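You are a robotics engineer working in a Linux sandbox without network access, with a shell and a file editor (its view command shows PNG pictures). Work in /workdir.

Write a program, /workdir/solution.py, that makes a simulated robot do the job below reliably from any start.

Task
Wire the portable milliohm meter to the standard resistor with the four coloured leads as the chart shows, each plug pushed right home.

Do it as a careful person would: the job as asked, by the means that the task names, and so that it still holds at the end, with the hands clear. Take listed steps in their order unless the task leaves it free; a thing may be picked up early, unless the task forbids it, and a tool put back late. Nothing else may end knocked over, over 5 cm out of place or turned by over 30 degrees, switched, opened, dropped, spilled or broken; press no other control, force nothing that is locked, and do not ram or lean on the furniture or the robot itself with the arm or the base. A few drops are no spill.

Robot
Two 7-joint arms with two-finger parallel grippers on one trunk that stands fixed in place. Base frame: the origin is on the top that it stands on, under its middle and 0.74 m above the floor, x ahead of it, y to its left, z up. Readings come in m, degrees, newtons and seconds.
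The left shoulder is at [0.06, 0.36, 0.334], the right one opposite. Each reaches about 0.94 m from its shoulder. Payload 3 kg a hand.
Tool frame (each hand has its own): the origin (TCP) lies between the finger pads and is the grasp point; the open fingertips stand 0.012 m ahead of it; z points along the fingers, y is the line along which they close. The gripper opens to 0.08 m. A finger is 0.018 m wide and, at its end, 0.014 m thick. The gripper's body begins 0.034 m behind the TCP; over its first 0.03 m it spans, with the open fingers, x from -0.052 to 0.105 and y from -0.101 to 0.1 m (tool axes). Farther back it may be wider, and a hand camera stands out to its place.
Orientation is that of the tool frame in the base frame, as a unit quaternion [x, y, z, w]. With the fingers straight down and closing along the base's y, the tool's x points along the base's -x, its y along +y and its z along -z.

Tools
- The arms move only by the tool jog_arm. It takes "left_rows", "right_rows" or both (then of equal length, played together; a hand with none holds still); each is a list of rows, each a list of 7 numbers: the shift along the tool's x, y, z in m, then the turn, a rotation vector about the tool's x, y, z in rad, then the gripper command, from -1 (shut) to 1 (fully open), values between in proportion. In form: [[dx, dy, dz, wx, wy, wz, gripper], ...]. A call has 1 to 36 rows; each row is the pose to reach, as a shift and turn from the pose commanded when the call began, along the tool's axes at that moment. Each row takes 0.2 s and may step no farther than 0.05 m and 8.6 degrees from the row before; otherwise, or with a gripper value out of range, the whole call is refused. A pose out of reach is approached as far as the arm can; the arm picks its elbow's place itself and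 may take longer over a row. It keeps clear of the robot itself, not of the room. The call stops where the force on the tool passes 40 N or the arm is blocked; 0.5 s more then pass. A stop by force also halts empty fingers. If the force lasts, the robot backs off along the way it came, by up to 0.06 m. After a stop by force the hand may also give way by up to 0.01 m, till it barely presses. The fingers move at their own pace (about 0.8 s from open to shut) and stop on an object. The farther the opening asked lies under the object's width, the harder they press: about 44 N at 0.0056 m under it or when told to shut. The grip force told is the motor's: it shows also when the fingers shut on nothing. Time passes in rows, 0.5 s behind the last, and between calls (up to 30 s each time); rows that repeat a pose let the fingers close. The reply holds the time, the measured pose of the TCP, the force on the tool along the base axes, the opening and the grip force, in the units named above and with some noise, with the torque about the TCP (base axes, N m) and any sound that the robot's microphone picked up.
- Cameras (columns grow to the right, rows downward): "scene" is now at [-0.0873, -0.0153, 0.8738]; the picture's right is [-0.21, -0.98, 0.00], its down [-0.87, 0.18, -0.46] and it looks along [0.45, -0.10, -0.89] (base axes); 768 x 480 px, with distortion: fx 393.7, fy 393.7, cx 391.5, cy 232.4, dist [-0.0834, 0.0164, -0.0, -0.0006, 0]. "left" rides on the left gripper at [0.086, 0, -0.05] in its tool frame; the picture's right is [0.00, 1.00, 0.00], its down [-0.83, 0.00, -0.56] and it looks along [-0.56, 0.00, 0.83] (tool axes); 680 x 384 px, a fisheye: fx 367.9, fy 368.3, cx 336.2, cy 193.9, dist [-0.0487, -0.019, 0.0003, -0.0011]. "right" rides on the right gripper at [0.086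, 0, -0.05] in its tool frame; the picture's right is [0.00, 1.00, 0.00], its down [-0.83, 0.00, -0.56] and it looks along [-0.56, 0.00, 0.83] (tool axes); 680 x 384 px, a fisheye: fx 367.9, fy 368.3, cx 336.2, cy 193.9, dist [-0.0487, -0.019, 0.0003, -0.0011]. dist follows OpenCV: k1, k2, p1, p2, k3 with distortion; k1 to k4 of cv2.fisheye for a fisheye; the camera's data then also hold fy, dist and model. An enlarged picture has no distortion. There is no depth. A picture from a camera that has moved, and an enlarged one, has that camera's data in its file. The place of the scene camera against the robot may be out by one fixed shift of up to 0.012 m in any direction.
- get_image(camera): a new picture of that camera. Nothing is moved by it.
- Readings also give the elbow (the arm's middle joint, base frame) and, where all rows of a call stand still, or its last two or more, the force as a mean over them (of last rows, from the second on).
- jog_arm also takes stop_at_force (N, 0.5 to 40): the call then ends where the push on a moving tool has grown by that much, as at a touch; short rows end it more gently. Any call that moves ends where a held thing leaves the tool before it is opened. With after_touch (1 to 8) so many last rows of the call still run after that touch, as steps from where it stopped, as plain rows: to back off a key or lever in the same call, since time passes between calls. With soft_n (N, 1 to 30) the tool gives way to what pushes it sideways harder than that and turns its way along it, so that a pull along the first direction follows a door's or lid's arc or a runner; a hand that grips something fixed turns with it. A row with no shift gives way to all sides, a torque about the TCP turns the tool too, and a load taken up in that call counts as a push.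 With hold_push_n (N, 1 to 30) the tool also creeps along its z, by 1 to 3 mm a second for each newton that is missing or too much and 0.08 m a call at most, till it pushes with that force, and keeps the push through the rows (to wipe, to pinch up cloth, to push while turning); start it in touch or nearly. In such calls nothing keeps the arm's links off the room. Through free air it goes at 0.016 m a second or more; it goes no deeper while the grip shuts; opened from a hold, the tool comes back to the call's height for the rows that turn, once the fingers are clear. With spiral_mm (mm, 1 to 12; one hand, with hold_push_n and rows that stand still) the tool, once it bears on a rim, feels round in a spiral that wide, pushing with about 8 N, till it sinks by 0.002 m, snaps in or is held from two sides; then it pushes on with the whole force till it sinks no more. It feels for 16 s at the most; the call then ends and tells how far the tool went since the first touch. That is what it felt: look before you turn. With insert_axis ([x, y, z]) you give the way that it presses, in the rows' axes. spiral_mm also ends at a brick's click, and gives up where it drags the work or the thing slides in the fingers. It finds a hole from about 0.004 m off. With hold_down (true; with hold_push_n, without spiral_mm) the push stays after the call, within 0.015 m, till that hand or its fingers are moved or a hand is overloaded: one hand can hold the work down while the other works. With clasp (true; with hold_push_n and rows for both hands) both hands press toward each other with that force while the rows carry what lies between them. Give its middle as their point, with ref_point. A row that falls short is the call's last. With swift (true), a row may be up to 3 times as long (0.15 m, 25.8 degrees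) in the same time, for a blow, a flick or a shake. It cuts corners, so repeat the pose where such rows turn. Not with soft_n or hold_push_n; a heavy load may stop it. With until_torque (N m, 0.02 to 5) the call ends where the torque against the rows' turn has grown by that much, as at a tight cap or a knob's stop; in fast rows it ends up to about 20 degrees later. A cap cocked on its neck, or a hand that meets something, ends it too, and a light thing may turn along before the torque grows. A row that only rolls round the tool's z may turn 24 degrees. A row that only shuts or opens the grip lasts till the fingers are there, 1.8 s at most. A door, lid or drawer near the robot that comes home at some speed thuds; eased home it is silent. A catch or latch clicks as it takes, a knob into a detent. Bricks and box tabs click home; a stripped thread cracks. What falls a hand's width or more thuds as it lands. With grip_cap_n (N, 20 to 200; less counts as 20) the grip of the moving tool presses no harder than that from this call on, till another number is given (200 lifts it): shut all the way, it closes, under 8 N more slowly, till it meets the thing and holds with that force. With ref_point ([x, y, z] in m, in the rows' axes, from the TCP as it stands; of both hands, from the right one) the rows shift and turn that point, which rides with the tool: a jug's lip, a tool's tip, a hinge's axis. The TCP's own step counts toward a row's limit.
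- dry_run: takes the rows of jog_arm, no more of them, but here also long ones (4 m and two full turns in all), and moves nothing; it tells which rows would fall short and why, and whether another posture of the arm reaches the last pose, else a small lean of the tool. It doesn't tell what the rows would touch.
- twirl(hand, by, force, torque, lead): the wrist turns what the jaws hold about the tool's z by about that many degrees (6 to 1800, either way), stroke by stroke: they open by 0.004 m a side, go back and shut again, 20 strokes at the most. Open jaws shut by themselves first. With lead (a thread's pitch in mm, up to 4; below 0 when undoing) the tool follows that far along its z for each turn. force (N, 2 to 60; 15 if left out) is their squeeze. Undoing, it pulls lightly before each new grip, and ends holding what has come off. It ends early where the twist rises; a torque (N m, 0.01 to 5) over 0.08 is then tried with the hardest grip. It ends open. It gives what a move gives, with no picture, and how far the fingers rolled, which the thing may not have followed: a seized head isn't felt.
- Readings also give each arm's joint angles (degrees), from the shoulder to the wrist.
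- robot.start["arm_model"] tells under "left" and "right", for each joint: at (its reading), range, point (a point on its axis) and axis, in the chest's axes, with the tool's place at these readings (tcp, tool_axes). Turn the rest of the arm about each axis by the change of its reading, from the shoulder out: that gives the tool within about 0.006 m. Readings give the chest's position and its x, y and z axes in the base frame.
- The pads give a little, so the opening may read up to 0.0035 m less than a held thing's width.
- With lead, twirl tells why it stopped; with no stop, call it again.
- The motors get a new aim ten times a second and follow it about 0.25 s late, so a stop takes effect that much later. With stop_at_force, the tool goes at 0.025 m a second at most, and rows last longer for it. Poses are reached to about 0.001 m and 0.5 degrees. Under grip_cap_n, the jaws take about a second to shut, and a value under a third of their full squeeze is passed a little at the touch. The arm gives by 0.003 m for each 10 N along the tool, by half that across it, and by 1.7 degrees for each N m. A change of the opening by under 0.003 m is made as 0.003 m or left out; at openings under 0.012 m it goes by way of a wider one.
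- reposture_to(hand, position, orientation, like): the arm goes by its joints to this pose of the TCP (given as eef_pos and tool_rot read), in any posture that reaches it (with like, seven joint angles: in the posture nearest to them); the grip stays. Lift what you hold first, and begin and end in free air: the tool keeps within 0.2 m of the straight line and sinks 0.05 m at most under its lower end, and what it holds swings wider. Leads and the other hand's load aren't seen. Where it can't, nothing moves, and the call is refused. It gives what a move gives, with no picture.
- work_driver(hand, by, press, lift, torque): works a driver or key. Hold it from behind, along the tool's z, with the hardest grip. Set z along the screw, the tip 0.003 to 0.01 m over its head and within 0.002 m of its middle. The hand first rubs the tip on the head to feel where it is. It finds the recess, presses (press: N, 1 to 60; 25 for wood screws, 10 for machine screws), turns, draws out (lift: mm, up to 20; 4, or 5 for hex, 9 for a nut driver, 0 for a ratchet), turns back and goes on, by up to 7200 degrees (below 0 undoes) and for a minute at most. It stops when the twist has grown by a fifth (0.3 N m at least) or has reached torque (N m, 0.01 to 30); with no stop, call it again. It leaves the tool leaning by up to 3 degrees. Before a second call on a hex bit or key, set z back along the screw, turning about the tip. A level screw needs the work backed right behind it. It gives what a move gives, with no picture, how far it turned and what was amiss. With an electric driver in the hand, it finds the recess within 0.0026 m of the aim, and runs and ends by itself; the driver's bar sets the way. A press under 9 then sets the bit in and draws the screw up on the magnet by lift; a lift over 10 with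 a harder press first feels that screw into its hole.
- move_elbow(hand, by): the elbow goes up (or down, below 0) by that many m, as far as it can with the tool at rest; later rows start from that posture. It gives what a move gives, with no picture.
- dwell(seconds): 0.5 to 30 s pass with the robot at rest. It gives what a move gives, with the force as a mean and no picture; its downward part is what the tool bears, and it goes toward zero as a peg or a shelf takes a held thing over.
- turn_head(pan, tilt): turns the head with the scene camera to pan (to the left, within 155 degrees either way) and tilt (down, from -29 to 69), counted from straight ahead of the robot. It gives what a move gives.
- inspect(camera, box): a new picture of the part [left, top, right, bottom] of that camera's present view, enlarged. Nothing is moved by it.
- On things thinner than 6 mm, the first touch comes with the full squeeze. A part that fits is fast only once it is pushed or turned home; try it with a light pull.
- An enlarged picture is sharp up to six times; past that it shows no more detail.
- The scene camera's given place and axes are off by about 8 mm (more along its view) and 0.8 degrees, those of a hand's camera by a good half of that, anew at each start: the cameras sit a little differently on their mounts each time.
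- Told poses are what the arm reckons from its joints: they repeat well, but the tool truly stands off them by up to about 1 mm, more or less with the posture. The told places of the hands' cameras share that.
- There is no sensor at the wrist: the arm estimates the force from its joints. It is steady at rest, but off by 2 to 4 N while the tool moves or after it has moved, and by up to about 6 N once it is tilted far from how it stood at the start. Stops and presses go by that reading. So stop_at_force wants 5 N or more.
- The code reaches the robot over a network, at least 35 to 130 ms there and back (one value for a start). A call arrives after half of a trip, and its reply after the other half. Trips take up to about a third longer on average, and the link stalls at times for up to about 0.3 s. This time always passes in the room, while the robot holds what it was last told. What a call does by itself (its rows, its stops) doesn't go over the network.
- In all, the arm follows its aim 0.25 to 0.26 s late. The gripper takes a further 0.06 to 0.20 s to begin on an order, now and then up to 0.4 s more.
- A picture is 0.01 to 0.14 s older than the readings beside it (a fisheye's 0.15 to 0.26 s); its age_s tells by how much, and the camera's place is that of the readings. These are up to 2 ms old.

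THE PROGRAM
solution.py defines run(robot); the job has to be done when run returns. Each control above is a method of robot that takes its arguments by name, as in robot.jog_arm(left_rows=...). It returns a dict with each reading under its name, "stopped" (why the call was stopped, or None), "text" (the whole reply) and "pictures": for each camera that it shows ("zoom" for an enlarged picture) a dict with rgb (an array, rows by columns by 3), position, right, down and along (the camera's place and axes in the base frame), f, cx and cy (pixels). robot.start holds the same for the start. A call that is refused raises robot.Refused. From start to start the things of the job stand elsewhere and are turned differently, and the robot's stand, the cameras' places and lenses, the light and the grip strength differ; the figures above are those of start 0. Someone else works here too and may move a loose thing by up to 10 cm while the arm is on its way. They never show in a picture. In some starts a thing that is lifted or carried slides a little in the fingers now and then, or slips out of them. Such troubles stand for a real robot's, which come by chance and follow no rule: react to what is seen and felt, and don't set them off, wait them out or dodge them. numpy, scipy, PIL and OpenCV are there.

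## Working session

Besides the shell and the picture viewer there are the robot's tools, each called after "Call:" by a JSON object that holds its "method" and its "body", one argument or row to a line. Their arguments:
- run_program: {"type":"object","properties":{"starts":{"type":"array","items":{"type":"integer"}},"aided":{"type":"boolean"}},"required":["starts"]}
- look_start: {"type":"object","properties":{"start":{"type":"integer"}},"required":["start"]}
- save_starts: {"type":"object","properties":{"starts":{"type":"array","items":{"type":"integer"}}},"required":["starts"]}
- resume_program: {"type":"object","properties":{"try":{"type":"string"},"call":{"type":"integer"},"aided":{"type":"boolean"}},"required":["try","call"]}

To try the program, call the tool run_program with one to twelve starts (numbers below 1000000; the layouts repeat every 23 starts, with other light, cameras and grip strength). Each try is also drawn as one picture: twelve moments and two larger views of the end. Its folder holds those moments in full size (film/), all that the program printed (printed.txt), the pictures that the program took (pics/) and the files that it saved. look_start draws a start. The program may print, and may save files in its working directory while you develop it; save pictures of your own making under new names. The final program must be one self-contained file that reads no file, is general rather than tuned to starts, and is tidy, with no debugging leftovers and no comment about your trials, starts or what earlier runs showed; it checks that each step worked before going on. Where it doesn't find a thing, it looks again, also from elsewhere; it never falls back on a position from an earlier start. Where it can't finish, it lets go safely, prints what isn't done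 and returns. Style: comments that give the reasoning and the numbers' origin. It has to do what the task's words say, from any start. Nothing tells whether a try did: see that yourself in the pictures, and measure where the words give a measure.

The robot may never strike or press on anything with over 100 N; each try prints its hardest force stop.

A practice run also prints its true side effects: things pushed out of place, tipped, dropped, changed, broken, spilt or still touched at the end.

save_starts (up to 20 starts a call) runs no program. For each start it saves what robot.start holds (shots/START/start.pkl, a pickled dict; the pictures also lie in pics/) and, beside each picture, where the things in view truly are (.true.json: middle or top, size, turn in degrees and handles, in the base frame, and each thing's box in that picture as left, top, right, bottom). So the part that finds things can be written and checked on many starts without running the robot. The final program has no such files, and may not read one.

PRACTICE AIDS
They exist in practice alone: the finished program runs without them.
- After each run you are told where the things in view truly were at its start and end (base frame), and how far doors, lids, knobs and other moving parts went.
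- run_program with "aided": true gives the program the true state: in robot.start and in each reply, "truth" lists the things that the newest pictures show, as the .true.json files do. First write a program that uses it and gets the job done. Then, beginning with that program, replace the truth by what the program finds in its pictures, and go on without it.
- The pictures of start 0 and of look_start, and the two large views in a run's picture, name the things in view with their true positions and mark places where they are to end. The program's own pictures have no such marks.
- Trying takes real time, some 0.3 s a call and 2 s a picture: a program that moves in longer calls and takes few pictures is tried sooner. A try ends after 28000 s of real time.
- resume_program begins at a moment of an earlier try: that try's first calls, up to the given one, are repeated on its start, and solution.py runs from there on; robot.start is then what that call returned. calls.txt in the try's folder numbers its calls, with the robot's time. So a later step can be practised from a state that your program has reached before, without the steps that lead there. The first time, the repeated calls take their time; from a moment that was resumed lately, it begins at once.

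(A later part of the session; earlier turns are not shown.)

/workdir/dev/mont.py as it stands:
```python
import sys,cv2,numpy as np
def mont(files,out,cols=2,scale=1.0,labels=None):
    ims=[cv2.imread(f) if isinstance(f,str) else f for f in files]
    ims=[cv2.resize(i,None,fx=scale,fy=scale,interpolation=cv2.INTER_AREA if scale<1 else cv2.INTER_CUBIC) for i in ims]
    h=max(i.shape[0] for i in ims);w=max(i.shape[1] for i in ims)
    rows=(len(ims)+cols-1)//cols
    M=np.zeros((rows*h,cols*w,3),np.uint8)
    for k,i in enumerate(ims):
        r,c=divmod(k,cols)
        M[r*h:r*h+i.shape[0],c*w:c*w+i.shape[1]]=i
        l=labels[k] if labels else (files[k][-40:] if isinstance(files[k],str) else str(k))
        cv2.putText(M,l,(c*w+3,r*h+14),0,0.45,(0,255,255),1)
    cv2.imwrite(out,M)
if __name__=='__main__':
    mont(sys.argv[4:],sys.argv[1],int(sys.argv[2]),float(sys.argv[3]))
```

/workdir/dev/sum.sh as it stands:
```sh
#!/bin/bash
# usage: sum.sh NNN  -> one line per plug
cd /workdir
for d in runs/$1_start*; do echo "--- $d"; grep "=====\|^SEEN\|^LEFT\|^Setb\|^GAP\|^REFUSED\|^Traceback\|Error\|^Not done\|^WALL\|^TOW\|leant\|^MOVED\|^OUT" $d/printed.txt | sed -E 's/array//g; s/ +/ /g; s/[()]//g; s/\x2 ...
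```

```bash
cd /workdir && bash dev/sum.sh 022 360
```

```text
--- runs/022_start1

 yellow U+ left;Setback: the left arm stopped in row 5 left hand: the held thing left the tool; the commanded pose is now the measured one;
 yellow U+ left;SEEN 40 s52 [0.7 14.4] own [[-0.7, 0.8]] acr 3;LEFT [0.2 -0.5 10.2];GAP 0.8 snap;TOW Grasp Plug 5.8 [0.315 0.409 0.006] left 180.0 43.0;
 yellow P1 left;SEEN 42 s56 [0.5 15.8] own [[0.1, 0.9]] acr 5;LEFT [-0. 0.2 10.7];GAP 1.0 snap;
 green P2 right;SEEN 41 s48 [1.1 14.3] own [[1. , -0.3]] acr 2;LEFT [0.6 0.4 10.4];GAP 1.3 snap;TOW Grasp Plug 5.4 [0.302 -0.513 0.006] right 180.0 25.0;
 green U- right;SEEN 58 s56 [-0.7 16.7] own [[1. , -0.8]] acr 3;Setback: the green plug has turned too far in the fingers;
 green U- right;SEEN 43 s55 [0.6 14.1] own [[0.9, -0.6]] acr 3;LEFT [0.3 0.1 10.1];GAP 0.7 snap;
 black C2 right;SEEN 41 s44 [1.2 13.5] own [[0.7, 0.1]] acr 1;LEFT [0.1 0.4 9.3];GAP 1.9 snap;GAP 1.4 snap;GAP 1.5 snap;GAP 1.3 snap;TOW Grasp Plug 6.0 [0.336 -0.4 0.006] right 180.0 25.0;TOW Grasp Cord 15.0 [0.364 -0.443 0.006] right 0.0 0.0;
 black I- right;SEEN 45 s53 [0.9 13.4] own [[0.8, -0.7]] acr 2;LEFT [0. 0.4 10.9];GAP 0.8 snap;
 red I+ left;SEEN 44 s47 [0.9 13.6] own [[-0.1, 0.4]] acr 1;LEFT [-0.2 -0.1 11.1];GAP 2.3 snap;GAP 1.2 snap;TOW Grasp Plug 6.4 [0.28 0.316 0.006] left 180.0 43.0;
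 red C1 left;SEEN 44 s56 [2.2 16.8] own [[0.9, 0.8]] acr 0;LEFT [-0.1 -0. 10.];GAP 0.9 snap;WALL 1858 SIM 959.1;

--- runs/022_start11

 yellow U+ left;SEEN 41 s49 [-1.2 14.2] own [[0.7, -0.6]] acr 3;LEFT [-0.2 0.5 15.1];SEEN 41 s51 [-0.9 14.5] own [[-0.1, -0.5]] acr 3;LEFT [-0.3 -0. 14.1];SEEN 42 s51 [-0.9 14.5] own [[0.1, -0.6]] acr 3;LEFT [0.6 0.2 11.6];GAP 0.7 snap;MOVED [I+, I-, U-] [0.3182 0.0483 -0.2238];
 yellow P1 left;SEEN 38 s45 [2.5 13.3] own [[0.4, -0.8]] acr 5;LEFT [-0.2 -0.2 14.9];SEEN 38 s45 [2.9 13.5] own [[0.2, -0.9]] acr 5;LEFT [-0.7 0.3 14.2];SEEN 38 s45 [2.7 13.3] own [[0.5, -0.7]] acr 5;LEFT [1.1 0.3 10.6];GAP 0.7 snap;
 green P2 right;SEEN 40 s52 [-2.5 14.4] own [[-0.7, -1.]] acr 2;LEFT [-0.6 0.4 10.9];GAP 1.1 snap;MOVED [I+, I-, U-] [0.3165 0.0503 0.0655];
 green U- right;SEEN 50 s26 [-11.7 14.3] own [[-0.4, -1.5]] acr 3;SEEN 50 s28 [-6.2 18.3] own [[-1.7, -1.4]] acr 3;Setback: the green plug or socket U- cannot be seen;
 green U- right;SEEN 39 s55 [-0.5 13.7] own [[-0.6, -1.5]] acr 3;LEFT [-0.1 0.5 10.5];GAP 1.4 snap;GAP 1.1 snap;TOW Grasp Plug 9.3 [0.148 -0.46 0.006] right 192.0 50.0;
 black C2 right;SEEN 43 s46 [-0.5 15.2] own [[-0.1, -1.1]] acr 1;LEFT [-0.4 0.7 10.3];GAP 0.5 snap;TOW Grasp Plug 8.4 [0.381 -0.218 0.074] right 0.0 0.0;Setback: the black plug is not where it was seen;TOW Grasp Plug 15.2 [0.38 -0.211 0.074] right 25.0 0.0;Setback: the black plug is not where it was seen;Setback: the fingers did not close on the black lead a
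 red I+ left;SEEN 40 s53 [-1.4 14.1] own [[0.7, -1.5]] acr 2;LEFT [-0.2 0.5 11.6];GAP 1.6 snap;GAP 1.0 snap;
 red C1 left;SEEN 82 s39 [3.2 13.7] own [[2.3, -0.2]] acr 0;SEEN 82 s40 [3.2 14.2] own [[-0. , -1.6]] acr 0;Setback: the red plug or socket C1 cannot be seen;
 red C1 left;SEEN 56 s47 [1.7 10.] own [[0.7, -0.8]] acr 0;LEFT [1.5 0.5 11.];GAP 10.9 ;GAP 1.3 snap;Not done: the black lead does not join I- and C2.;WALL 2480 SIM 1557.8;

--- runs/022_start12
MOVED [I+, I-, U+, U-] [0.3185 0.0472 -0.0645];
 yellow U+ left;SEEN 40 s53 [1.1 14.9] own [[-2.3, 2.]] acr 3;LEFT [-0.4 -0.1 10.1];GAP 1.1 snap;
 yellow P1 left;SEEN 40 s53 [-0.1 15.6] own [[-1.3, -0.8]] acr 5;LEFT [-0.3 -0.2 11.2];GAP 1.3 snap;
 green P2 right;SEEN 41 s52 [-0.7 16.] own [[0.3, -1.1]] acr 2;LEFT [-0.2 0.7 14.3];SEEN 41 s52 [-0.7 15.9] own [[0.6, -1.1]] acr 2;LEFT [0.2 -0.2 16.];SEEN 41 s53 [0.1 15.7] own [[-1.8, -1.4]] acr 2;LEFT [1.2 0.6 14.4];SEEN 41 s54 [0.3 15.7] own [[-0.8, -1.5]] acr 2;LEFT [0.3 -0.3 9.8];GAP 0.8 snap;MOVED [I+, I-, U-] [0.3183 0.0502 -0.2689];TOW Grasp Plug 5
 green U- right;SEEN 41 s53 [1.7 13.1] own [[-1.1, -2.2]] acr 3;LEFT [0.7 1.2 14.9];SEEN 41 s53 [1. 13.2] own [[-1.9, -2.9]] acr 3;LEFT [-0.1 0. 16.4];SEEN 41 s53 [1.6 13.3] own [[-3.5, -1.8]] acr 3;LEFT [0.2 0.3 16.1];SEEN 41 s53 [1.7 13.4] own [[-1.4, -1.6]] acr 2;LEFT [-0.3 -0.1 9.9];GAP 1.1 snap;
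 black C2 right;SEEN 40 s41 [-0.9 14.8] own [[3.3, -0.9]] acr 1;SEEN 40 s39 [-1.5 14.5] own [[1.2, -0.3]] acr 1;Setback: the black plug or socket C2 cannot be seen;
 black C2 right;SEEN 44 s36 [-4.6 17.2] own [[0.9, -0.7]] acr 0;SEEN 40 s42 [-1.5 15.] own [[2.7, -0.7]] acr 1;LEFT [-0.8 0.9 11.3];GAP 0.5 snap;TOW Grasp Plug 5.9 [0.334 -0.403 0.006] right 180.0 25.0;
 black I- right;SEEN 42 s48 [-0.2 16.3] own [[-1.2, -1.7]] acr 1;LEFT [-0.1 -0.3 15.7];SEEN 42 s47 [0.1 16.3] own [[-1.2, -2.9]] acr 1;LEFT [0.7 0.1 15.4];SEEN 41 s50 [0.1 16.2] own [[-1.6, -2.9]] acr 1;LEFT [0.3 -0.1 15.6];SEEN 41 s51 [0.2 16.5] own [[-1.1, -3.4]] acr 1;LEFT [-0.7 1. 13.1];SEEN 41 s50 [-0.2 16.5] own [[-1.9, -2.]] acr 1;LEFT [0.4 0.1 15.5];
 black I- right;SEEN 41 s50 [-1.1 15.] own [[-1.4, -1.9]] acr 1;LEFT [0.2 -0. 15.8];SEEN 41 s49 [-1.1 15.2] own [[-2.2, -1.7]] acr 1;LEFT [0.2 0.2 15.3];SEEN 40 s49 [-0.8 14.6] own [[-1.9, -1.7]] acr 1;LEFT [0.5 1.4 11.];GAP 1.0 snap;MOVED [I+] [0.3181 0.0462 -0.2689];
 red I+ left;SEEN 41 s54 [0.3 17.1] own [[-1.4, 2.5]] acr 1;LEFT [-0.3 0.4 10.];GAP 1.2 snap;TOW Grasp Plug 7.0 [0.303 0.318 0.006] left 180.0 43.0;
 red C1 left;SEEN 42 s55 [1.2 15.2] own [[-0.5, -0.6]] acr 0;LEFT [0.4 0.5 9.6];GAP 0.5 snap;REFUSED reposture_to rest it found no way there; nothing moved {hand: left, position: [0.21224257422665177, 0.6859708033331939, 0.3339], like: [-65.0, 0.0, 0.0, 135.0, 0.0, 80.0, 0.0], orientation: [-0.5291368199903751, 0.8305784346607054, -0.09330109785058135, -0.14

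--- runs/022_start14

 yellow U+ left;SEEN 40 s53 [0.8 15.] own [[-1. , -1.3]] acr 3;LEFT [-0.2 0. 10.6];GAP 1.6 snap;GAP 1.9 snap;GAP 1.5 snap;GAP 1.6 snap;
 yellow P1 left;SEEN 40 s50 [0. 15.4] own [[-0.9, -0.9]] acr 5;LEFT [-0.6 0.3 9.5];GAP 1.8 snap;GAP 1.9 snap;GAP 1.5 snap;GAP 2.4 snap;GAP 1.4 snap;
 green P2 right;SEEN 40 s53 [-1.2 17.4] own [[1.5, -1.]] acr 2;LEFT [-0.6 0.1 10.9];GAP 1.2 snap;
 green U- right;SEEN 44 s44 [0.6 10.3] own [[1.4, -1.5]] acr 2;LEFT [-0.4 0.6 11.3];GAP 1.0 snap;
 black C2 right;SEEN 41 s43 [-0.9 17.3] own [] acr 1;LEFT [0.2 -0.5 10.];GAP 1.3 snap;
 black I- right;SEEN 48 s52 [0.6 15.4] own [[2. , -1.3]] acr 1;LEFT [0.8 0.5 10.9];GAP 1.4 snap;GAP 1.6 snap;GAP 1.2 snap;
 red I+ left;SEEN 38 s53 [-1. 14.8] own [[0.7, -2.]] acr 1;LEFT [-0.5 0.4 10.8];GAP 1.7 snap;GAP 1.5 snap;GAP 1.0 snap;TOW Grasp Plug 5.1 [0.314 0.316 0.006] left 180.0 43.0;
 red C1 left;SEEN 45 s52 [1.4 12.4] own [[0.2, -1.2]] acr 0;LEFT [1.5 -0. 15.];SEEN 44 s52 [1.6 12.5] own [[-1.3, -1.9]] acr 0;LEFT [0.3 0.6 14.5];SEEN 44 s52 [1.3 12.2] own [[1., -1.]] acr 0;LEFT [-0.1 -0.3 16.8];SEEN 44 s52 [1.6 12.9] own [[0.2, -1.]] acr 0;LEFT [0.9 -0.7 11.1];GAP 0.5 snap;Not done: the plug in socket P1 was not seen to be right home.;Not

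--- runs/022_start15
MOVED [I+, I-, U+, U-] [0.3193 0.0008 -0.4463];
 yellow U+ left;SEEN 42 s51 [0.8 11.] own [[-3.3, -2.5]] acr 3;LEFT [-0.1 -1. 16.3];SEEN 42 s50 [0.9 11.2] own [[-3.5, -1.4]] acr 3;LEFT [-0.8 -0.4 15.8];SEEN 42 s50 [1. 11.2] own [[-3.8, -0.9]] acr 3;LEFT [0.9 -1.3 10.8];GAP 1.2 snap;TOW Grasp Plug 5.9 [0.301 0.377 0.006] left 180.0 43.0;
 yellow P1 left;SEEN 41 s53 [0.1 14.4] own [[-0.9, -0.4]] acr 5;LEFT [-0.5 0.2 9.9];GAP 1.9 snap;GAP 1.6 snap;GAP 1.5 snap;GAP 0.7 snap;
 green P2 right;SEEN 43 s51 [-1.2 15.] own [[-0.1, 0.4]] acr 2;LEFT [-0.4 -0. 10.5];GAP 1.4 snap;GAP 1.7 snap;GAP 1.3 snap;MOVED [C1, C2] [0.3189 -0.2102 0.1908];
 green U- right;SEEN 40 s55 [1.3 15.6] own [[-2.5, -1.8]] acr 3;LEFT [-0.2 0.6 9.7];GAP 1.6 snap;GAP 1.8 snap;GAP 1.7 snap;GAP 1.9 snap;TOW Grasp Cord 16.5 [0.384 -0.59 0.006] right 0.0 0.0;
 black C2 right;SEEN 40 s45 [0.2 14.] own [[-0.7, 0.5]] acr 1;LEFT [-0.6 0. 11.];GAP 1.2 snap;
 black I- right;SEEN 45 s55 [0.8 14.9] own [[-0.9, -0.5]] acr 1;LEFT [0.3 0.6 10.6];GAP 1.5 snap;GAP 1.6 snap;GAP 1.8 snap;GAP 2.1 snap;GAP 1.1 snap;
 red I+ left;SEEN 40 s51 [-0.1 12.9] own [[-0.9, -1.]] acr 1;LEFT [-0.3 0.4 11.2];GAP 0.3 snap;
 red C1 left;SEEN 48 s53 [1.4 13.8] own [[-0.8, -0.6]] acr 0;LEFT [0.7 0.2 10.5];GAP 1.6 snap;GAP 1.0 snap;Not done: the plug in socket U- was not seen to be right home.;WALL 1972 SIM 968.1;

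--- runs/022_start16

 yellow U+ left;SEEN 40 s54 [-1. 15.1] own [[-1.8, -1.9]] acr 3;LEFT [0.4 0.3 15.9];SEEN 40 s55 [-0.5 15.1] own [[-4.2, -2.3]] acr 3;LEFT [-0.2 -0. 15.5];SEEN 40 s54 [-0.9 15.5] own [[-2.4, -1.7]] acr 3;LEFT [1. 0.2 10.7];GAP 2.4 snap;GAP 1.5 snap;GAP 2.0 snap;TOW Grasp Plug 8.1 [0.34 0.245 0.006] left 25.0 25.0;
 yellow P1 left;SEEN 41 s46 [-0.4 14.8] own [[-2.3, -2.5]] acr 5;LEFT [-0.2 0.6 14.8];SEEN 41 s41 [-0.2 14.6] own [[-1.1, -2.1]] acr 5;LEFT [0.9 0.2 16.8];SEEN 40 s42 [-0.8 14.8] own [[-1.9, -1.6]] acr 5;LEFT [0.4 -0. 15.2];SEEN 41 s43 [-0.6 14.7] own [[-3.7, -1.3]] acr 5;LEFT [0.4 0.4 17.];SEEN 40 s43 [-0.4 14.9] own [[-2.4, -0.9]] acr 5;LEFT [0.1 -0.3 16.1
 yellow P1 left;SEEN 35 s38 [-2.4 16.8] own [[-1.4, -1.8]] acr 5;SEEN 40 s51 [-0.3 15.5] own [[-1.7, -1.8]] acr 5;LEFT [-0.4 0.5 10.];GAP 1.0 snap;
 green P2 right;SEEN 41 s50 [-0.8 15.1] own [[0.1, -0.4]] acr 2;LEFT [-0.6 0.1 9.1];GAP 1.4 snap;GAP 1.2 snap;
 green U- right;SEEN 32 s43 [6.1 17.2] own [[0.2, 3.7]] acr 3;LEFT [-0.4 0.1 10.5];GAP 1.5 snap;GAP 1.7 snap;GAP 1.2 snap;MOVED [I+, I-] [0.3177 -0.0499 0.7005];
 black C2 right;SEEN 40 s44 [-0.3 16.] own [[1.2, -1.]] acr 1;LEFT [0.2 0.3 10.1];GAP 0.7 snap;
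 black I- right;SEEN 48 s54 [1.7 17.1] own [[0.8, -1.5]] acr 1;LEFT [-0.6 0.2 13.8];SEEN 47 s52 [2. 16.9] own [[-3.1, -1.4]] acr 2;LEFT [0.2 0. 15.5];SEEN 47 s52 [2. 16.7] own [[-3.4, -0.6]] acr 1;LEFT [0.3 -0.1 10.2];GAP 1.4 snap;GAP 1.3 snap;MOVED [I+] [0.319 -0.0529 0.7005];
 red I+ left;SEEN 41 s51 [-0.9 14.5] own [[-2.8, 0.4]] acr 0;LEFT [-0.4 0.6 9.6];GAP 1.7 snap;GAP 2.0 snap;GAP 1.7 snap;
 red C1 left;SEEN 41 s47 [-0.3 15.] own [[-1.3, -2.2]] acr 0;LEFT [1.3 -0.2 11.5];GAP 4.4 ;GAP 4.6 ;Setback: the left arm fell short of its goal;Setback: the red plug is not where it was seen;TOW Grasp Plug 10.0 [0.346 -0.228 0.074] right 0.0 0.0;Setback: something is in the way at the red lead;TOW Grasp Plug 12.0 [0.346 -0.226 0.074] right 180.0 25.0;Setbac

--- runs/022_start18

 yellow U+ left;SEEN 41 s53 [-0.9 14.8] own [[1.4, 0.5]] acr 3;LEFT [0. -0.3 9.8];GAP 0.8 snap;
 yellow P1 left;SEEN 44 s49 [0.2 14.1] own [[2. , 1.6]] acr 5;LEFT [-0.1 -0.2 11.1];GAP 1.3 snap;
 green P2 right;SEEN 40 s51 [-0.6 13.8] own [[-1.7, 0.7]] acr 2;LEFT [0.4 -0.1 10.6];GAP 2.1 snap;GAP 1.6 snap;GAP 1.8 snap;GAP 1.5 snap;TOW Grasp Plug 6.9 [0.357 -0.501 0.006] right 0.0 0.0;
 green U- right;SEEN 38 s53 [1. 16.1] own [[-0.7, 0.2]] acr 3;LEFT [0.2 -0.2 14.8];SEEN 38 s52 [0.9 16.] own [[-1. , -0.6]] acr 3;LEFT [-0.7 0.2 9.2];GAP 1.1 snap;
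 black C2 right;SEEN 40 s41 [-0.9 15.] own [[-0.9, 0.5]] acr 1;SEEN 41 s37 [-1.5 15.3] own [[-0.9, 0.4]] acr 1;Setback: the black plug or socket C2 cannot be seen;
 black C2 right;SEEN 40 s40 [-1.4 14.4] own [[-1.3, 0.7]] acr 1;SEEN 40 s39 [-1.7 14.] own [[-1.3, 0.7]] acr 1;Setback: the black plug or socket C2 cannot be seen;
 black C2 right;SEEN 44 s30 [3.4 13.5] own [[-1.6, 0.6]] acr 1;SEEN 44 s28 [2.9 13.] own [[-1.3, 0.5]] acr 1;Setback: the black plug or socket C2 cannot be seen;
 black C2 right;SEEN 40 s40 [-1.1 13.9] own [[-1.3, 0.9]] acr 1;SEEN 40 s34 [-1.3 14.5] own [[-1.1, 0.7]] acr 1;Setback: the black plug or socket C2 cannot be seen;
 black C2 right;SEEN 40 s37 [-0.4 14.6] own [[-1.2, 0.9]] acr 1;SEEN 40 s36 [-0.4 14.9] own [[-0.4, 0.4]] acr 1;Setback: the black plug or socket C2 cannot be seen;
 black C2 right;SEEN 40 s36 [-0.1 14.4] own [[-0.6, 0.9]] acr 1;SEEN 40 s36 [-0.2 13.8] own [[-1.4, 0.8]] acr 1;Setback: the black plug or socket C2 cannot be seen;
 black C2 right;SEEN 40 s39 [-0.5 16.] own [[-1.1, 0.6]] acr 1;SEEN 40 s36 [-0.7 15.7] own [] acr 1;Setback: the black plug or socket C2 cannot be seen;
 black C2 right;SEEN 40 s35 [-0.7 15.3] own [[-0.9, 0.5]] acr 1;SEEN 40 s37 [-0.3 15.5] own [[-1.4, 0.6]] acr 1;Setback: the black plug or socket C2 cannot be seen;MOVED [I+, I-] [0.3187 0.052 0.1689];MOVED [C1, C2] [0.3193 -0.1588 0.1061];Setback: something is in the way at the red lead;TOW Grasp Cord 14.9 [0.482 0.391 0.006] left 0.0 0.0;
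 red I+ left;SEEN 41 s52 [-0.8 15.1] own [[0. , -0.9]] acr 2;LEFT [0.1 -0.3 10.7];GAP 3.8 ;GAP 1.1 snap;
 red C1 left;SEEN 41 s51 [0.3 13.9] own [[1.4, -1.3]] acr 2;LEFT [-0.1 0.4 10.3];GAP 1.3 snap;Not done: the black lead does not join I- and C2.;Not done: the plug in socket P2 was not seen to be right home.;WALL 2443 SIM 1324.8;

--- runs/022_start19

 yellow U+ left;SEEN 40 s52 [-0.2 13.3] own [[-1.6, -0.4]] acr 3;LEFT [-0.2 -0.4 10.8];GAP 1.0 snap;
 yellow P1 left;SEEN 48 s53 [1.6 14.] own [[-2.4, -0.8]] acr 5;LEFT [-0.4 -0.5 11.8];GAP 0.8 snap;
 green P2 right;SEEN 40 s50 [0.2 14.8] own [[2.1, -1.7]] acr 2;LEFT [-0.1 0.6 10.6];GAP 0.3 snap;Setback: the fingers did not close on the green lead alone;
 green U- right;SEEN 42 s52 [-0.6 14.4] own [[1.7, -1.3]] acr 3;LEFT [0.1 0.6 10.7];GAP 0.5 snap;
 black C2 right;SEEN 40 s41 [-0.6 16.] own [[2.8, -1.2]] acr 1;SEEN 40 s41 [-0.3 15.9] own [[2.6, -1.1]] acr 1;Setback: the black plug or socket C2 cannot be seen;
 black C2 right;SEEN 40 s34 [2. 13.4] own [[3.1, -1.3]] acr 1;SEEN 40 s37 [2.3 13.6] own [[2.2, -1.5]] acr 1;Setback: the black plug or socket C2 cannot be seen;
 black C2 right;SEEN 40 s35 [1.2 13.5] own [[2.6, -1.4]] acr 1;SEEN 40 s36 [1. 13.3] own [[2.6, -1.3]] acr 1;Setback: the black plug or socket C2 cannot be seen;
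 black C2 right;SEEN 40 s32 [2.5 14.] own [[2.4, -1.4]] acr 1;SEEN 40 s29 [2.8 14.4] own [[3.6, -1.2]] acr 1;Setback: the black plug or socket C2 cannot be seen;
 black C2 right;SEEN 41 s38 [-0.3 14.9] own [[2.4, -1.6]] acr 1;SEEN 41 s37 [-0.1 14.9] own [[3.5, -1.]] acr 1;Setback: the black plug or socket C2 cannot be seen;REFUSED reposture_to rest it found no way there; nothing moved {hand: left, position: [0.21214257422665178, 0.6862708033331939, 0.3341], like: [-65.0, 0.0, 0.0, 135.0, 0.0, 80.0, 0.0], orientation:
 black C2 right;SEEN 40 s40 [0.2 15.6] own [[2.5, -1.3]] acr 1;SEEN 40 s40 [0.2 15.3] own [[3.6, -0.6]] acr 1;Setback: the black plug or socket C2 cannot be seen;
 black C2 right;SEEN 40 s35 [1.6 13.5] own [[2.4, -1.6]] acr 1;SEEN 40 s36 [1.4 13.2] own [[2.6, -1.1]] acr 1;Setback: the black plug or socket C2 cannot be seen;MOVED [C1, C2] [0.2697 -0.3096 0.1929];
 black C2 right;SEEN 40 s37 [2.8 11.2] own [[-0.3, -1.2]] acr 1;SEEN 40 s37 [2.7 11.3] own [[-0.8, -2.2]] acr 1;Setback: the black plug or socket C2 cannot be seen;MOVED [C1, C2] [0.267 -0.3086 -0.0743];
 red I+ left;SEEN 41 s49 [-1.5 13.] own [[-1.1, -0.1]] acr 1;LEFT [0.3 -0.7 15.1];SEEN 41 s50 [-1.5 13.4] own [[-1.6, -0.8]] acr 2;LEFT [0.7 0.2 16.7];SEEN 41 s51 [-1.3 13.5] own [[-0.9, -0.4]] acr 1;LEFT [1.2 -0.3 12.];GAP 0.5 snap;
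 red C1 left;SEEN 44 s51 [-1.4 13.2] own [[-2. , -1.3]] acr 2;LEFT [-0.2 -0.4 10.3];Setback: the left arm fell short of its goal;TOW Grasp Plug 7.3 [0.292 -0.273 0.074] right 180.0 25.0;Setback: the red plug is not where it was seen;TOW Grasp Plug 9.3 [0.292 -0.273 0.074] right 180.0 43.0;TOW Grasp Plug 9.9 [0.288 -0.275 0.074] right 180.0 43.0;Setback: the 

--- runs/022_start20

 yellow U+ left;SEEN 44 s47 [0.5 14.4] own [[-0.6, 0.3]] acr 3;LEFT [-0.1 0. 10.];GAP 1.6 snap;GAP 1.3 snap;
 yellow P1 left;SEEN 44 s53 [-2. 16.2] own [[-0.1, 0.6]] acr 5;LEFT [-0.7 -0.3 10.5];GAP 1.0 snap;
 green P2 right;SEEN 40 s54 [0.5 14.7] own [[-0.6, -0.4]] acr 1;LEFT [0. 0.7 14.8];SEEN 40 s55 [0.6 15.1] own [[-0.2, -0.9]] acr 1;LEFT [0.2 0.2 15.9];SEEN 40 s54 [1.1 14.8] own [[-0.7, -0.2]] acr 1;LEFT [1.2 0.4 14.];SEEN 41 s53 [0.3 14.9] own [[-0.7, -0.3]] acr 1;LEFT [-0.1 0. 14.8];SEEN 40 s54 [1.1 15.2] own [[0.1, -0.9]] acr 1;LEFT [1.2 0.5 15.8];SEEN 40
 green P2 right;SEEN 41 s51 [1. 12.7] own [[0.4, -0.6]] acr 2;LEFT [0.3 0.8 10.8];GAP 1.0 snap;
 green U- right;SEEN 46 s54 [-0.1 12.] own [[-0.6, -0.7]] acr 3;LEFT [0.4 -0.5 16.8];SEEN 45 s54 [0.1 12.1] own [[-0.7, -0.9]] acr 3;LEFT [-0.5 0.6 15.7];SEEN 45 s53 [-0.3 12.] own [[-1.7, 0.2]] acr 3;LEFT [0.6 0.2 10.8];GAP 1.0 snap;
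 black C2 right;SEEN 40 s45 [0.1 15.7] own [[-0.3, -0.5]] acr 0;LEFT [-0.2 0.1 15.1];SEEN 39 s46 [-0.7 15.4] own [[-0.9, -0.3]] acr 0;LEFT [0.3 0. 16.6];SEEN 42 s45 [0.3 15.3] own [[-1.6, -0.4]] acr 0;LEFT [-0.2 0.5 10.1];GAP 1.4 snap;GAP 1.1 snap;
 black I- right;SEEN 52 s56 [3.6 15.4] own [[-0.5, -0.9]] acr 1;LEFT [0.8 0.4 14.1];SEEN 52 s56 [3.6 15.1] own [[-2.4, -0.4]] acr 1;LEFT [0.7 0.1 16.];SEEN 52 s56 [3.5 15.7] own [[-2.2, -0.6]] acr 1;LEFT [0.7 0.6 10.8];GAP 1.2 snap;
 red I+ left;SEEN 40 s52 [0.6 15.3] own [] acr 1;LEFT [-0.2 -0. 9.5];GAP 4.8 ;GAP 4.4 ;GAP 1.4 snap;GAP 1.2 snap;
 red C1 left;SEEN 48 s56 [4.6 16.3] own [[0.1, 0.1]] acr 0;LEFT [0.8 -0.1 9.9];Setback: the red plug gave way in the fingers at socket C1;
 red C1 left;SEEN 28 s51 [2.1 14.3] own [[-2.2, 1.8]] acr 0;LEFT [-0.7 0.2 9.4];GAP 0.2 snap;WALL 1944 SIM 871.0;

--- runs/022_start22

 yellow U+ left;SEEN 40 s50 [0. 13.3] own [[-0.3, -0.8]] acr 3;LEFT [-0.6 -0.8 11.5];GAP 1.0 snap;
 yellow P1 left;SEEN 41 s44 [2.6 11.5] own [[1.1, -0.1]] acr 5;Setback: the left arm fell short of its goal;
 yellow P1 left;SEEN 48 s44 [2.1 12.3] own [[-0.4, -0.9]] acr 5;LEFT [-0.3 -0. 10.1];GAP 1.5 snap;GAP 0.9 snap;
 green P2 right;SEEN 43 s53 [1. 15.5] own [[0.4, -0.9]] acr 2;LEFT [0.1 0.2 10.3];GAP 0.4 snap;TOW Grasp Plug 9.0 [0.353 -0.21 0.074] right 0.0 0.0;Setback: the green plug is not where it was seen;MOVED [I+, I-, U-] [0.3197 0.0518 -0.1906];Setback: the green plug is not where it was seen;TOW Grasp Plug 11.7 [0.353 -0.211 0.074] right 180.0 25.0;Setback: the 
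 black C2 right;SEEN 44 s43 [0.7 20.1] own [[1.1, -0.4]] acr 1;LEFT [0. 0.2 16.3];SEEN 48 s43 [1.8 20.2] own [[0.8, -0.3]] acr 1;LEFT [0.6 0.4 15.8];SEEN 51 s40 [2.5 19.5] own [[1.2, -0.6]] acr 1;SEEN 54 s37 [3.1 18.] own [[1.7, -0.6]] acr 1;Setback: the black plug or socket C2 cannot be seen;
 black C2 right;SEEN 35 s36 [1.8 14.4] own [[0.8, -0.4]] acr 1;SEEN 35 s33 [1.4 14.4] own [[1.3, -0.3]] acr 1;Setback: the black plug or socket C2 cannot be seen;
 black C2 right;SEEN 38 s27 [3.6 13.5] own [[0.8, -0.7]] acr 1;SEEN 39 s29 [3.3 13.4] own [[0.9, -0.1]] acr 1;Setback: the black plug or socket C2 cannot be seen;
 black C2 right;SEEN 40 s29 [2.5 13.6] own [[1.2, -0.5]] acr 1;SEEN 44 s28 [3.4 13.] own [[1.2, 0.4]] acr 1;Setback: the black plug or socket C2 cannot be seen;
 black C2 right;SEEN 41 s29 [2.7 13.8] own [[1. , -0.5]] acr 1;SEEN 41 s28 [2.7 14.4] own [[1.1, 0.]] acr 1;Setback: the black plug or socket C2 cannot be seen;
 black C2 right;SEEN 40 s32 [2.7 14.4] own [[0.9, -0.4]] acr 1;SEEN 40 s30 [2.3 14.3] own [[1. , -0.4]] acr 1;Setback: the black plug or socket C2 cannot be seen;
 black C2 right;SEEN 40 s31 [2.9 13.8] own [[0.7, -0.5]] acr 1;SEEN 39 s28 [2.8 14.3] own [[1.5, -0.1]] acr 1;Setback: the black plug or socket C2 cannot be seen;
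 red I+ left;SEEN 40 s47 [2. 12.] own [[-2.4, -2.]] acr 1;LEFT [0.5 0.2 17.2];SEEN 40 s48 [1.9 11.8] own [[-2.9, -2.3]] acr 1;LEFT [-0.6 -0.3 16.7];SEEN 40 s48 [2. 11.9] own [[-2.9, -1.6]] acr 1;LEFT [0.1 -0.7 17.2];SEEN 40 s48 [2. 12.2] own [[-3. , -1.6]] acr 1;LEFT [0. -0.2 17.];SEEN 40 s48 [1.8 11.7] own [[-2.6, -2.1]] acr 1;LEFT [0.1 0.1 9.2];GAP 1.3 sna
 red C1 left;SEEN 48 s52 [2.8 15.5] own [[-0.1, -0.7]] acr 2;LEFT [0.1 -0.4 11.];GAP 1.3 snap;Not done: the green lead does not join U- and P2.;Not done: the black lead does not join I- and C2.;WALL 2648 SIM 1440.4;

--- runs/022_start5
TOW Grasp Plug 11.0 [0.118 0.185 0.006] left -25.0 50.0;TOW Grasp Plug 13.5 [0.118 0.185 0.006] right -25.0 43.0;TOW Grasp Plug 13.8 [0.118 0.185 0.006] right -25.0 50.0;Setback: the right arm fell short of its goal;TOW Grasp Plug 7.6 [0.217 0.103 0.006] left 180.0 25.0;
 yellow U+ left;SEEN 45 s43 [1.4 12.4] own [[-0.2, -0.5]] acr 3;LEFT [-0.5 0.5 11.];GAP 1.6 snap;GAP 1.9 snap;GAP 0.9 snap;
 yellow P1 left;Setback: the left arm stopped in row 6 left hand: the held thing left the tool; the commanded pose is now the measured one;
 yellow P1 left;SEEN 41 s54 [-1.6 14.9] own [[-0.1, -0.5]] acr 5;LEFT [0.6 -0.1 16.4];SEEN 41 s53 [-1.5 14.5] own [[0.2, -0.1]] acr 5;LEFT [0.8 -0.3 16.9];SEEN 41 s53 [-1.4 15.] own [[0.2, -0.2]] acr 5;LEFT [0.1 -0.1 15.2];SEEN 41 s51 [-1.1 14.1] own [[0.4, 0.]] acr 5;LEFT [0.2 -0.7 10.2];GAP 1.7 snap;GAP 1.2 snap;
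 green P2 right;SEEN 42 s51 [-1.4 15.] own [[-0.3, -0.5]] acr 2;LEFT [0.1 0.4 9.6];GAP 1.8 snap;GAP 1.7 snap;GAP 1.6 snap;GAP 1.8 snap;Setback: the fingers did not close on the green lead alone;
 green U- right;SEEN 40 s51 [-1.3 15.5] own [[-0. , -0.9]] acr 4;LEFT [-0.3 0.2 14.2];SEEN 42 s53 [-0.5 15.3] own [[-0.1, -0.5]] acr 4;LEFT [-1.1 -0.1 10.4];GAP 5.7 ;GAP 1.5 snap;GAP 1.8 snap;GAP 1.6 snap;GAP 1.3 snap;
 black C2 right;SEEN 41 s46 [-1.8 16.4] own [[0.5, -0.4]] acr 1;LEFT [-0.3 0.3 10.6];GAP 3.4 ;GAP 1.6 snap;GAP 1.5 snap;GAP 1.8 snap;TOW Grasp Plug 6.4 [0.317 -0.552 0.006] right 0.0 0.0;TOW Grasp Plug 5.8 [0.407 -0.655 0.006] right 0.0 0.0;TOW Grasp Plug 6.0 [0.407 -0.656 0.006] right 0.0 0.0;TOW Grasp Plug 5.9 [0.409 -0.656 0.006] right 0.0 0.0;Setback: th
 black I- right;SEEN 48 s46 [0.4 16.5] own [[1.1, -0.2]] acr 2;LEFT [-0.2 -0.4 9.4];GAP 1.8 snap;GAP 1.4 snap;GAP 1.3 snap;MOVED [I+] [0.2683 -0.1022 0.0047];MOVED [C1] [0.269 -0.3109 -0.0561];TOW Grasp Cord 15.9 [0.454 0.194 0.006] left 0.0 0.0;
 red I+ left;SEEN 46 s44 [0.5 15.1] own [[-0.1, 0.6]] acr 1;LEFT [0.3 0.2 15.];SEEN 46 s46 [0.3 15.6] own [[0.5, 1.2]] acr 1;LEFT [0. -0.6 15.6];SEEN 46 s42 [0.7 15.5] own [[-0.3, -0.]] acr 1;LEFT [0.5 -0.1 15.2];SEEN 46 s44 [0.3 15.3] own [[0.1, 1.]] acr 1;LEFT [-0.4 -0.8 10.5];GAP 1.7 snap;GAP 1.2 snap;
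 red C1 left;SEEN 41 s54 [-1. 15.1] own [[-0.7, -0.6]] acr 0;LEFT [-0.2 0.4 13.7];SEEN 41 s55 [-1. 15.5] own [[0. , 0.2]] acr 0;LEFT [-0.8 -0.5 15.4];SEEN 44 s53 [0. 15.] own [[0.2, -0.2]] acr 0;LEFT [0.7 0.1 11.1];GAP 1.6 snap;Setback: the left arm fell short of its goal;TOW Grasp Plug 9.2 [0.299 -0.275 0.074] right 180.0 43.0;Setback: the red plug is not w

--- runs/022_start8
MOVED [I+, I-, U+, U-] [0.3186 0.0492 0.1721];
 yellow U+ left;SEEN 41 s53 [-0.1 14.2] own [[-1.1, -0.3]] acr 3;LEFT [-0.2 -0.2 14.2];SEEN 40 s52 [0.3 14.3] own [[-2.9, 0.2]] acr 3;LEFT [1.1 -0.5 15.4];SEEN 41 s53 [0.3 13.9] own [[-2.6, -0.6]] acr 3;LEFT [0.8 0.4 10.4];GAP 0.9 snap;
 yellow P1 left;SEEN 41 s52 [-1.7 14.7] own [[0.8, -1.2]] acr 5;LEFT [0.1 -0. 16.];SEEN 41 s52 [-1.9 14.5] own [[0.4, -0.6]] acr 5;LEFT [0.1 -0.9 16.2];SEEN 41 s52 [-1.8 14.4] own [[0.1, -0.4]] acr 5;LEFT [0.7 0.4 10.6];GAP 0.5 snap;
 green P2 right;SEEN 43 s51 [0. 14.1] own [[-0.2, 1.9]] acr 2;LEFT [0.2 -0.1 16.1];SEEN 42 s51 [0.7 13.8] own [[0.8, 1.7]] acr 2;LEFT [0. -0.5 16.2];SEEN 42 s50 [0.6 14.1] own [[-3.5, 1.]] acr 2;LEFT [1.3 0.3 11.6];GAP 2.2 snap;GAP 2.0 snap;GAP 1.7 snap;GAP 1.8 snap;MOVED [I+, I-, U-] [0.3169 0.0509 0.3215];
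 green U- right;SEEN 47 s56 [2.9 17.1] own [[-0.5, 1.6]] acr 3;LEFT [-0.5 -0.6 15.8];SEEN 48 s56 [2.9 17.] own [[-2.5, 0.4]] acr 3;LEFT [0.6 -0.2 16.];SEEN 48 s55 [3. 17.2] own [[-2.2, 0.1]] acr 3;LEFT [0.2 -0.1 16.5];SEEN 48 s56 [2.8 17.] own [[-3.1, -0.4]] acr 3;LEFT [0.4 0.4 15.6];SEEN 48 s55 [2.8 17.4] own [[-3.1, -0.2]] acr 3;LEFT [0.7 0.2 16.];SEEN 53 
 green U- right;SEEN 42 s56 [-0.7 16.2] own [[-0.4, 0.7]] acr 3;LEFT [-0.6 -0.7 14.5];SEEN 41 s56 [-0.5 16.1] own [[-2.2, 0.]] acr 3;LEFT [0.6 0. 15.8];SEEN 41 s56 [-0.4 16.] own [[-2.1, -0.4]] acr 3;LEFT [0.7 0.4 11.1];GAP 1.9 snap;GAP 2.0 snap;GAP 1.4 snap;GAP 1.6 snap;MOVED [I+, I-] [0.3196 0.0535 0.184];MOVED [C1, C2] [0.3182 -0.1585 0.2008];
 black C2 right;SEEN 41 s48 [0.1 15.4] own [[-1.1, 0.2]] acr 1;LEFT [0.4 0. 15.3];SEEN 41 s49 [0.5 14.9] own [[-3.2, 0.4]] acr 1;LEFT [-0.2 -0.5 15.1];SEEN 41 s48 [0.4 15.3] own [[-2.4, -0.5]] acr 1;LEFT [0.7 -0.2 14.1];SEEN 40 s49 [0.3 15.1] own [[-0.7, 0.2]] acr 1;LEFT [0.2 0.1 16.];SEEN 40 s47 [0.6 15.] own [[-2.3, -0.7]] acr 1;LEFT [0.1 0.9 9.9];GAP 2.3 
 black I- right;SEEN 47 s54 [2.4 15.2] own [[-1.9, -1.2]] acr 1;LEFT [0.2 -0. 16.1];SEEN 47 s55 [2.9 15.5] own [[-3.5, -1.6]] acr 1;LEFT [0.4 -0.1 16.4];SEEN 47 s55 [2.8 15.4] own [[-2.7, -1.1]] acr 1;LEFT [0.5 -0.6 11.3];GAP 3.0 snap;GAP 2.9 snap;GAP 1.8 snap;GAP 2.2 snap;GAP 2.1 snap;
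 red I+ left;SEEN 41 s50 [-0.2 13.3] own [[0.6, -2.9]] acr 2;LEFT [0. -0.2 16.6];SEEN 40 s51 [-0.2 13.4] own [[-0.1, -2.2]] acr 2;LEFT [0.1 0.9 16.8];SEEN 41 s51 [-0.1 13.4] own [[0.3, -1.9]] acr 1;LEFT [0.4 -0.2 10.5];GAP 1.7 snap;GAP 1.1 snap;
 red C1 left;SEEN 48 s55 [3.1 15.1] own [[1. , -0.8]] acr 0;LEFT [1.2 0.1 9.9];GAP 1.1 snap;Not done: the plug in socket C2 was not seen to be right home.;Not done: the plug in socket I- was not seen to be right home.;Not done: the plug in socket P2 was not seen to be right home.;Not done: the plug in socket U- was not seen to be right home.;WALL 2351 SIM 10
```

```bash
cd /workdir && cat dev/lib.py && cat dev/t19.py && cat dev/t15.py && cat dev/t10.py && nproc
```

```text
import glob,pickle,time,sys,os
for f in sorted(glob.glob('/workdir/src/[0-9]*.py')): exec(compile(open(f).read(),f,'exec'))
np.set_printoptions(precision=4,suppress=True,linewidth=200)
def load(f): return pickle.load(open(f,'rb'))
from mont import mont
def true_plugs(truth):
    out=[]
    for t in truth:
        if 'banana' in t['name']:
            a=heading(t['yaw']-90.0); out.append((t['name'].split()[0],np.array(t['centre'])-0.008*a,a,t))
    return out
def loadx(f):
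    f=f[:-4]; d=load(f+'.pkl'); d['pic']['rgb']=cv2.imread(f+'.png')[:,:,::-1].copy(); d['view']=View(d['pic'],d['mount']); return d
def tplugs(truth, colour=None):
    out = []
    for t in truth or []:
        if 'banana' in t['name'] and (colour is None or t['name'].startswith(colour)):
            tl = np.radians(t['tilt']); a = heading(t['yaw'] - 90.0) * np.sin(tl) - UP * np.cos(tl)
            p = Plug(t['name'].split()[0], np.array(t['centre']) - 0.008 * a, level_axes(a), 1.0); p.t = t; out.append(p)
    return out
from lib import *
import json
ims=[]
for run,f,old,name,side in (('018_start0','414','013_start0','I-','right'),('019_start13','411','013_start13','I+','left'),('020_start21','354','013_start21','U-','right')):
    pic=json.load(open('../runs/%s/pics/%s_zoom.json'%(run,f))); pic['rgb']=cv2.imread('../runs/%s/pics/%s_zoom.png'%(run,f))[:,:,::-1].copy()
    d=load(sorted(glob.glob('../runs/%s/x*take_aim.pkl'%old))[0]); v=View(pic,d['mounts'][side]); s=on_panel(d['bench']['panels']['meter'],SOCKETS[name][2])
    toward=unit((v.origin-s)*(1,1,0)); across=np.cross(UP,toward)
    hs=np.arange(0.05,-0.008,-0.0001); ys=np.arange(-0.015,0.015,0.0001)
    im=v.sample(s+hs[:,None,None]*UP+ys[None,:,None]*across+0.003*toward).astype(np.uint8)[:,:,::-1].copy()
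    for h in (0,0.03,0.04): r=int(round((0.05-h)/0.0001)); im[r,:60]=255; im[r,-60:]=255
    ims.append(im)
    for h0,rad,w in ((0.04,0.003,0.0028),(0.03,0.0045,0.0042),(0,0.005,0.004)):
        gaps=np.arange(-0.003,0.008,0.0001)
        P=s+(h0+gaps)[:,None,None]*UP+np.linspace(-w,w,15)[:,None]*across+rad*toward
        c=np.linalg.norm(v.sample(P+0.0002*UP)-v.sample(P-0.0002*UP),axis=-1); c=(c/(c+20)).mean(1)
        pk=[i for i in range(1,len(c)-1) if c[i]>=c[i-1] and c[i]>c[i+1]]; pk.sort(key=lambda i:-c[i])
        print(run,h0,[(round(gaps[i]*1e3,1),round(float(c[i]),2)) for i in pk[:4]])
mont(ims,'/tmp/m.png',3,1.3)
from lib import *
import re
rows=[]
for run in sorted(glob.glob(sys.argv[1])):
    lines=open(run+'/printed.txt').read().split('\n')
    for i,l in enumerate(lines):
        if l.startswith('====='): _,colour,name,side=l.split()
        if l.startswith('SEEN'):
            m=re.match(r'SEEN (\S+) s(\S+) \[\s*(\S+)\s+(\S+)\s*\]',l); pitch,mx,mz=float(m[1]),float(m[3]),float(m[4]); pics=[]
        if '_enter' in l and 'insp' in l: pics.append(l.split()[-1])
        if l.startswith('LEFT') and len(pics)==2:
            left=np.array(l[6:-1].split(),float)
            rows.append(dict(run=run,colour=colour,name=name,side=side,pitch=pitch,mx=mx,mz=mz,pics=pics,left=left))
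pickle.dump(rows,open('/tmp/enter.pkl','wb'))
def held_of(r):
    p=np.radians(r['pitch']); a=np.array([np.sin(p),0,np.cos(p)]); y=np.array([0,1.,0])
    return Plug(r['colour'],np.array([r['mx'],0,r['mz']])/1000,np.column_stack([a,y,np.cross(a,y)]))
for r in rows:
    d=loadx(r['run']+'/'+r['pics'][0]+'.png'); w=loadx(r['run']+'/'+r['pics'][1]+'.png')
    st=d['state']; P=np.array(st[r['side']+'_eef_pos']); A=Rotation.from_quat(st[r['side']+'_tool_rot']).as_matrix()
    b=Bench(d['bench']['panels']); sock=b.socket(r['name'])
    plug=held_of(r).out_of(P,A); lat=A[:,1]; fwd=np.cross(lat,UP)
    v=d['view']
    c,seen=fit_collar(v,sock)
    f=fit_plug(v,plug,plug.axes[:,2],0.003,5.0)
    ey=(f.tip-c)@lat
    v2=w['view']; cs=b.sockets_seen(v2,sock,0.02)
    ex=np.nan; s2=0
    if r['name'] in cs:
        v2.origin-=cs[r['name']]
        f2=fit_plug(v2,plug,lat,0.003,0.01); s2=f2.score
        ex=(f2.tip-sock)@fwd
    r.update(ey=ey,ex=ex,seen=seen,s=f.score,s2=s2,tx=(plug.tip-sock)@fwd,ty=(plug.tip-sock)@lat,cx=(c-sock)@fwd,cy=(c-sock)@lat,py=(f.tip-plug.tip)@lat)
    print(r['run'][-7:],r['pics'][0][:6],'%-6s'%r['colour'],r['name'],'ok  ' if r['left'][2]<13 else 'MISS','ey %5.1f (%.2f %.2f) ex %5.1f (%.2f) | told %5.1f %5.1f collar %5.1f %5.1f pin %5.1f'%(ey*1e3,seen,f.score,ex*1e3,s2,r['tx']*1e3,r['ty']*1e3,r['cx']*1e3,r['cy']*1e3,r['py']*1e3),r['left'])
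pickle.dump(rows,open('/tmp/enter.pkl','wb'))
from lib import *
ims=[];L=[];E=[]
fs=[]
for r in sorted(glob.glob(sys.argv[1])):
    fs+=sorted(glob.glob(r+'/x*measure_held.png'))+sorted(glob.glob(r+'/x*take_aim.png'))[2::3]
for f in fs:
    d=loadx(f); side='left' if '_right_' in f else 'right'; st=d['state']
    p=np.array(st[side+'_eef_pos']); R=Rotation.from_quat(st[side+'_tool_rot']).as_matrix()
    if not tplugs(d['truth']): continue
    T=min(tplugs(d['truth']),key=lambda q:np.linalg.norm(q.middle-p))
    if np.linalg.norm(T.middle-p)>0.03: continue
    th=np.radians(40); ax=np.array([np.sin(th),0,np.cos(th)]); held=Plug(T.colour,[0.0007,0,0.0165],np.column_stack([ax,[0,-1,0],np.cross(ax,[0,-1,0])]))
    g=turned_in_hand(held,5).out_of(p,R); v=d['view']
    s=fit_plug(v,g,R[:,1],0.008,25.0)
    lean=unit(-R[:,2]*[1,1,0])
    a=np.degrees(np.arcsin(s.axis@lean)); ta=np.sign(a)*T.t['tilt']; tax=lean*np.sin(np.radians(ta))-UP*np.cos(np.radians(ta)); T=Plug(T.colour,T.t['centre']-0.008*tax,level_axes(tax))
    e=((s.tip-T.tip)@np.c_[lean,UP]*1000).round(1)
    E.append((a-ta,*e,s.score))
    im=v.rgb[:,:,::-1].astype(np.uint8).copy()
    for part in outline(s,v):
      for q in v.project(s.middle+part[:,0]): cv2.circle(im,tuple(int(round(x)) for x in q),2,(255,0,255),-1)
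    c=v.project(s.middle+0.003*s.axis).astype(int)
    im=cv2.copyMakeBorder(im,300,300,300,300,0)[c[1]+40:c[1]+560,c[0]+180:c[0]+420]
    ims.append((abs(a-ta)+abs(e[0])+abs(e[1])/2,im,'%.1f %s %.2f'%(a-ta,e,s.score),f))
E=np.array(E); print(len(E),'mean',E.mean(0),'std',E.std(0),'max',np.abs(E).max(0),'minscore',E[:,3].min())
ims.sort(key=lambda x:-x[0])
for i in ims[:14]: print(i[2],i[3])
mont([i[1] for i in ims[:14]],'/tmp/m.png',7,0.85,[i[2] for i in ims[:14]])
2
```

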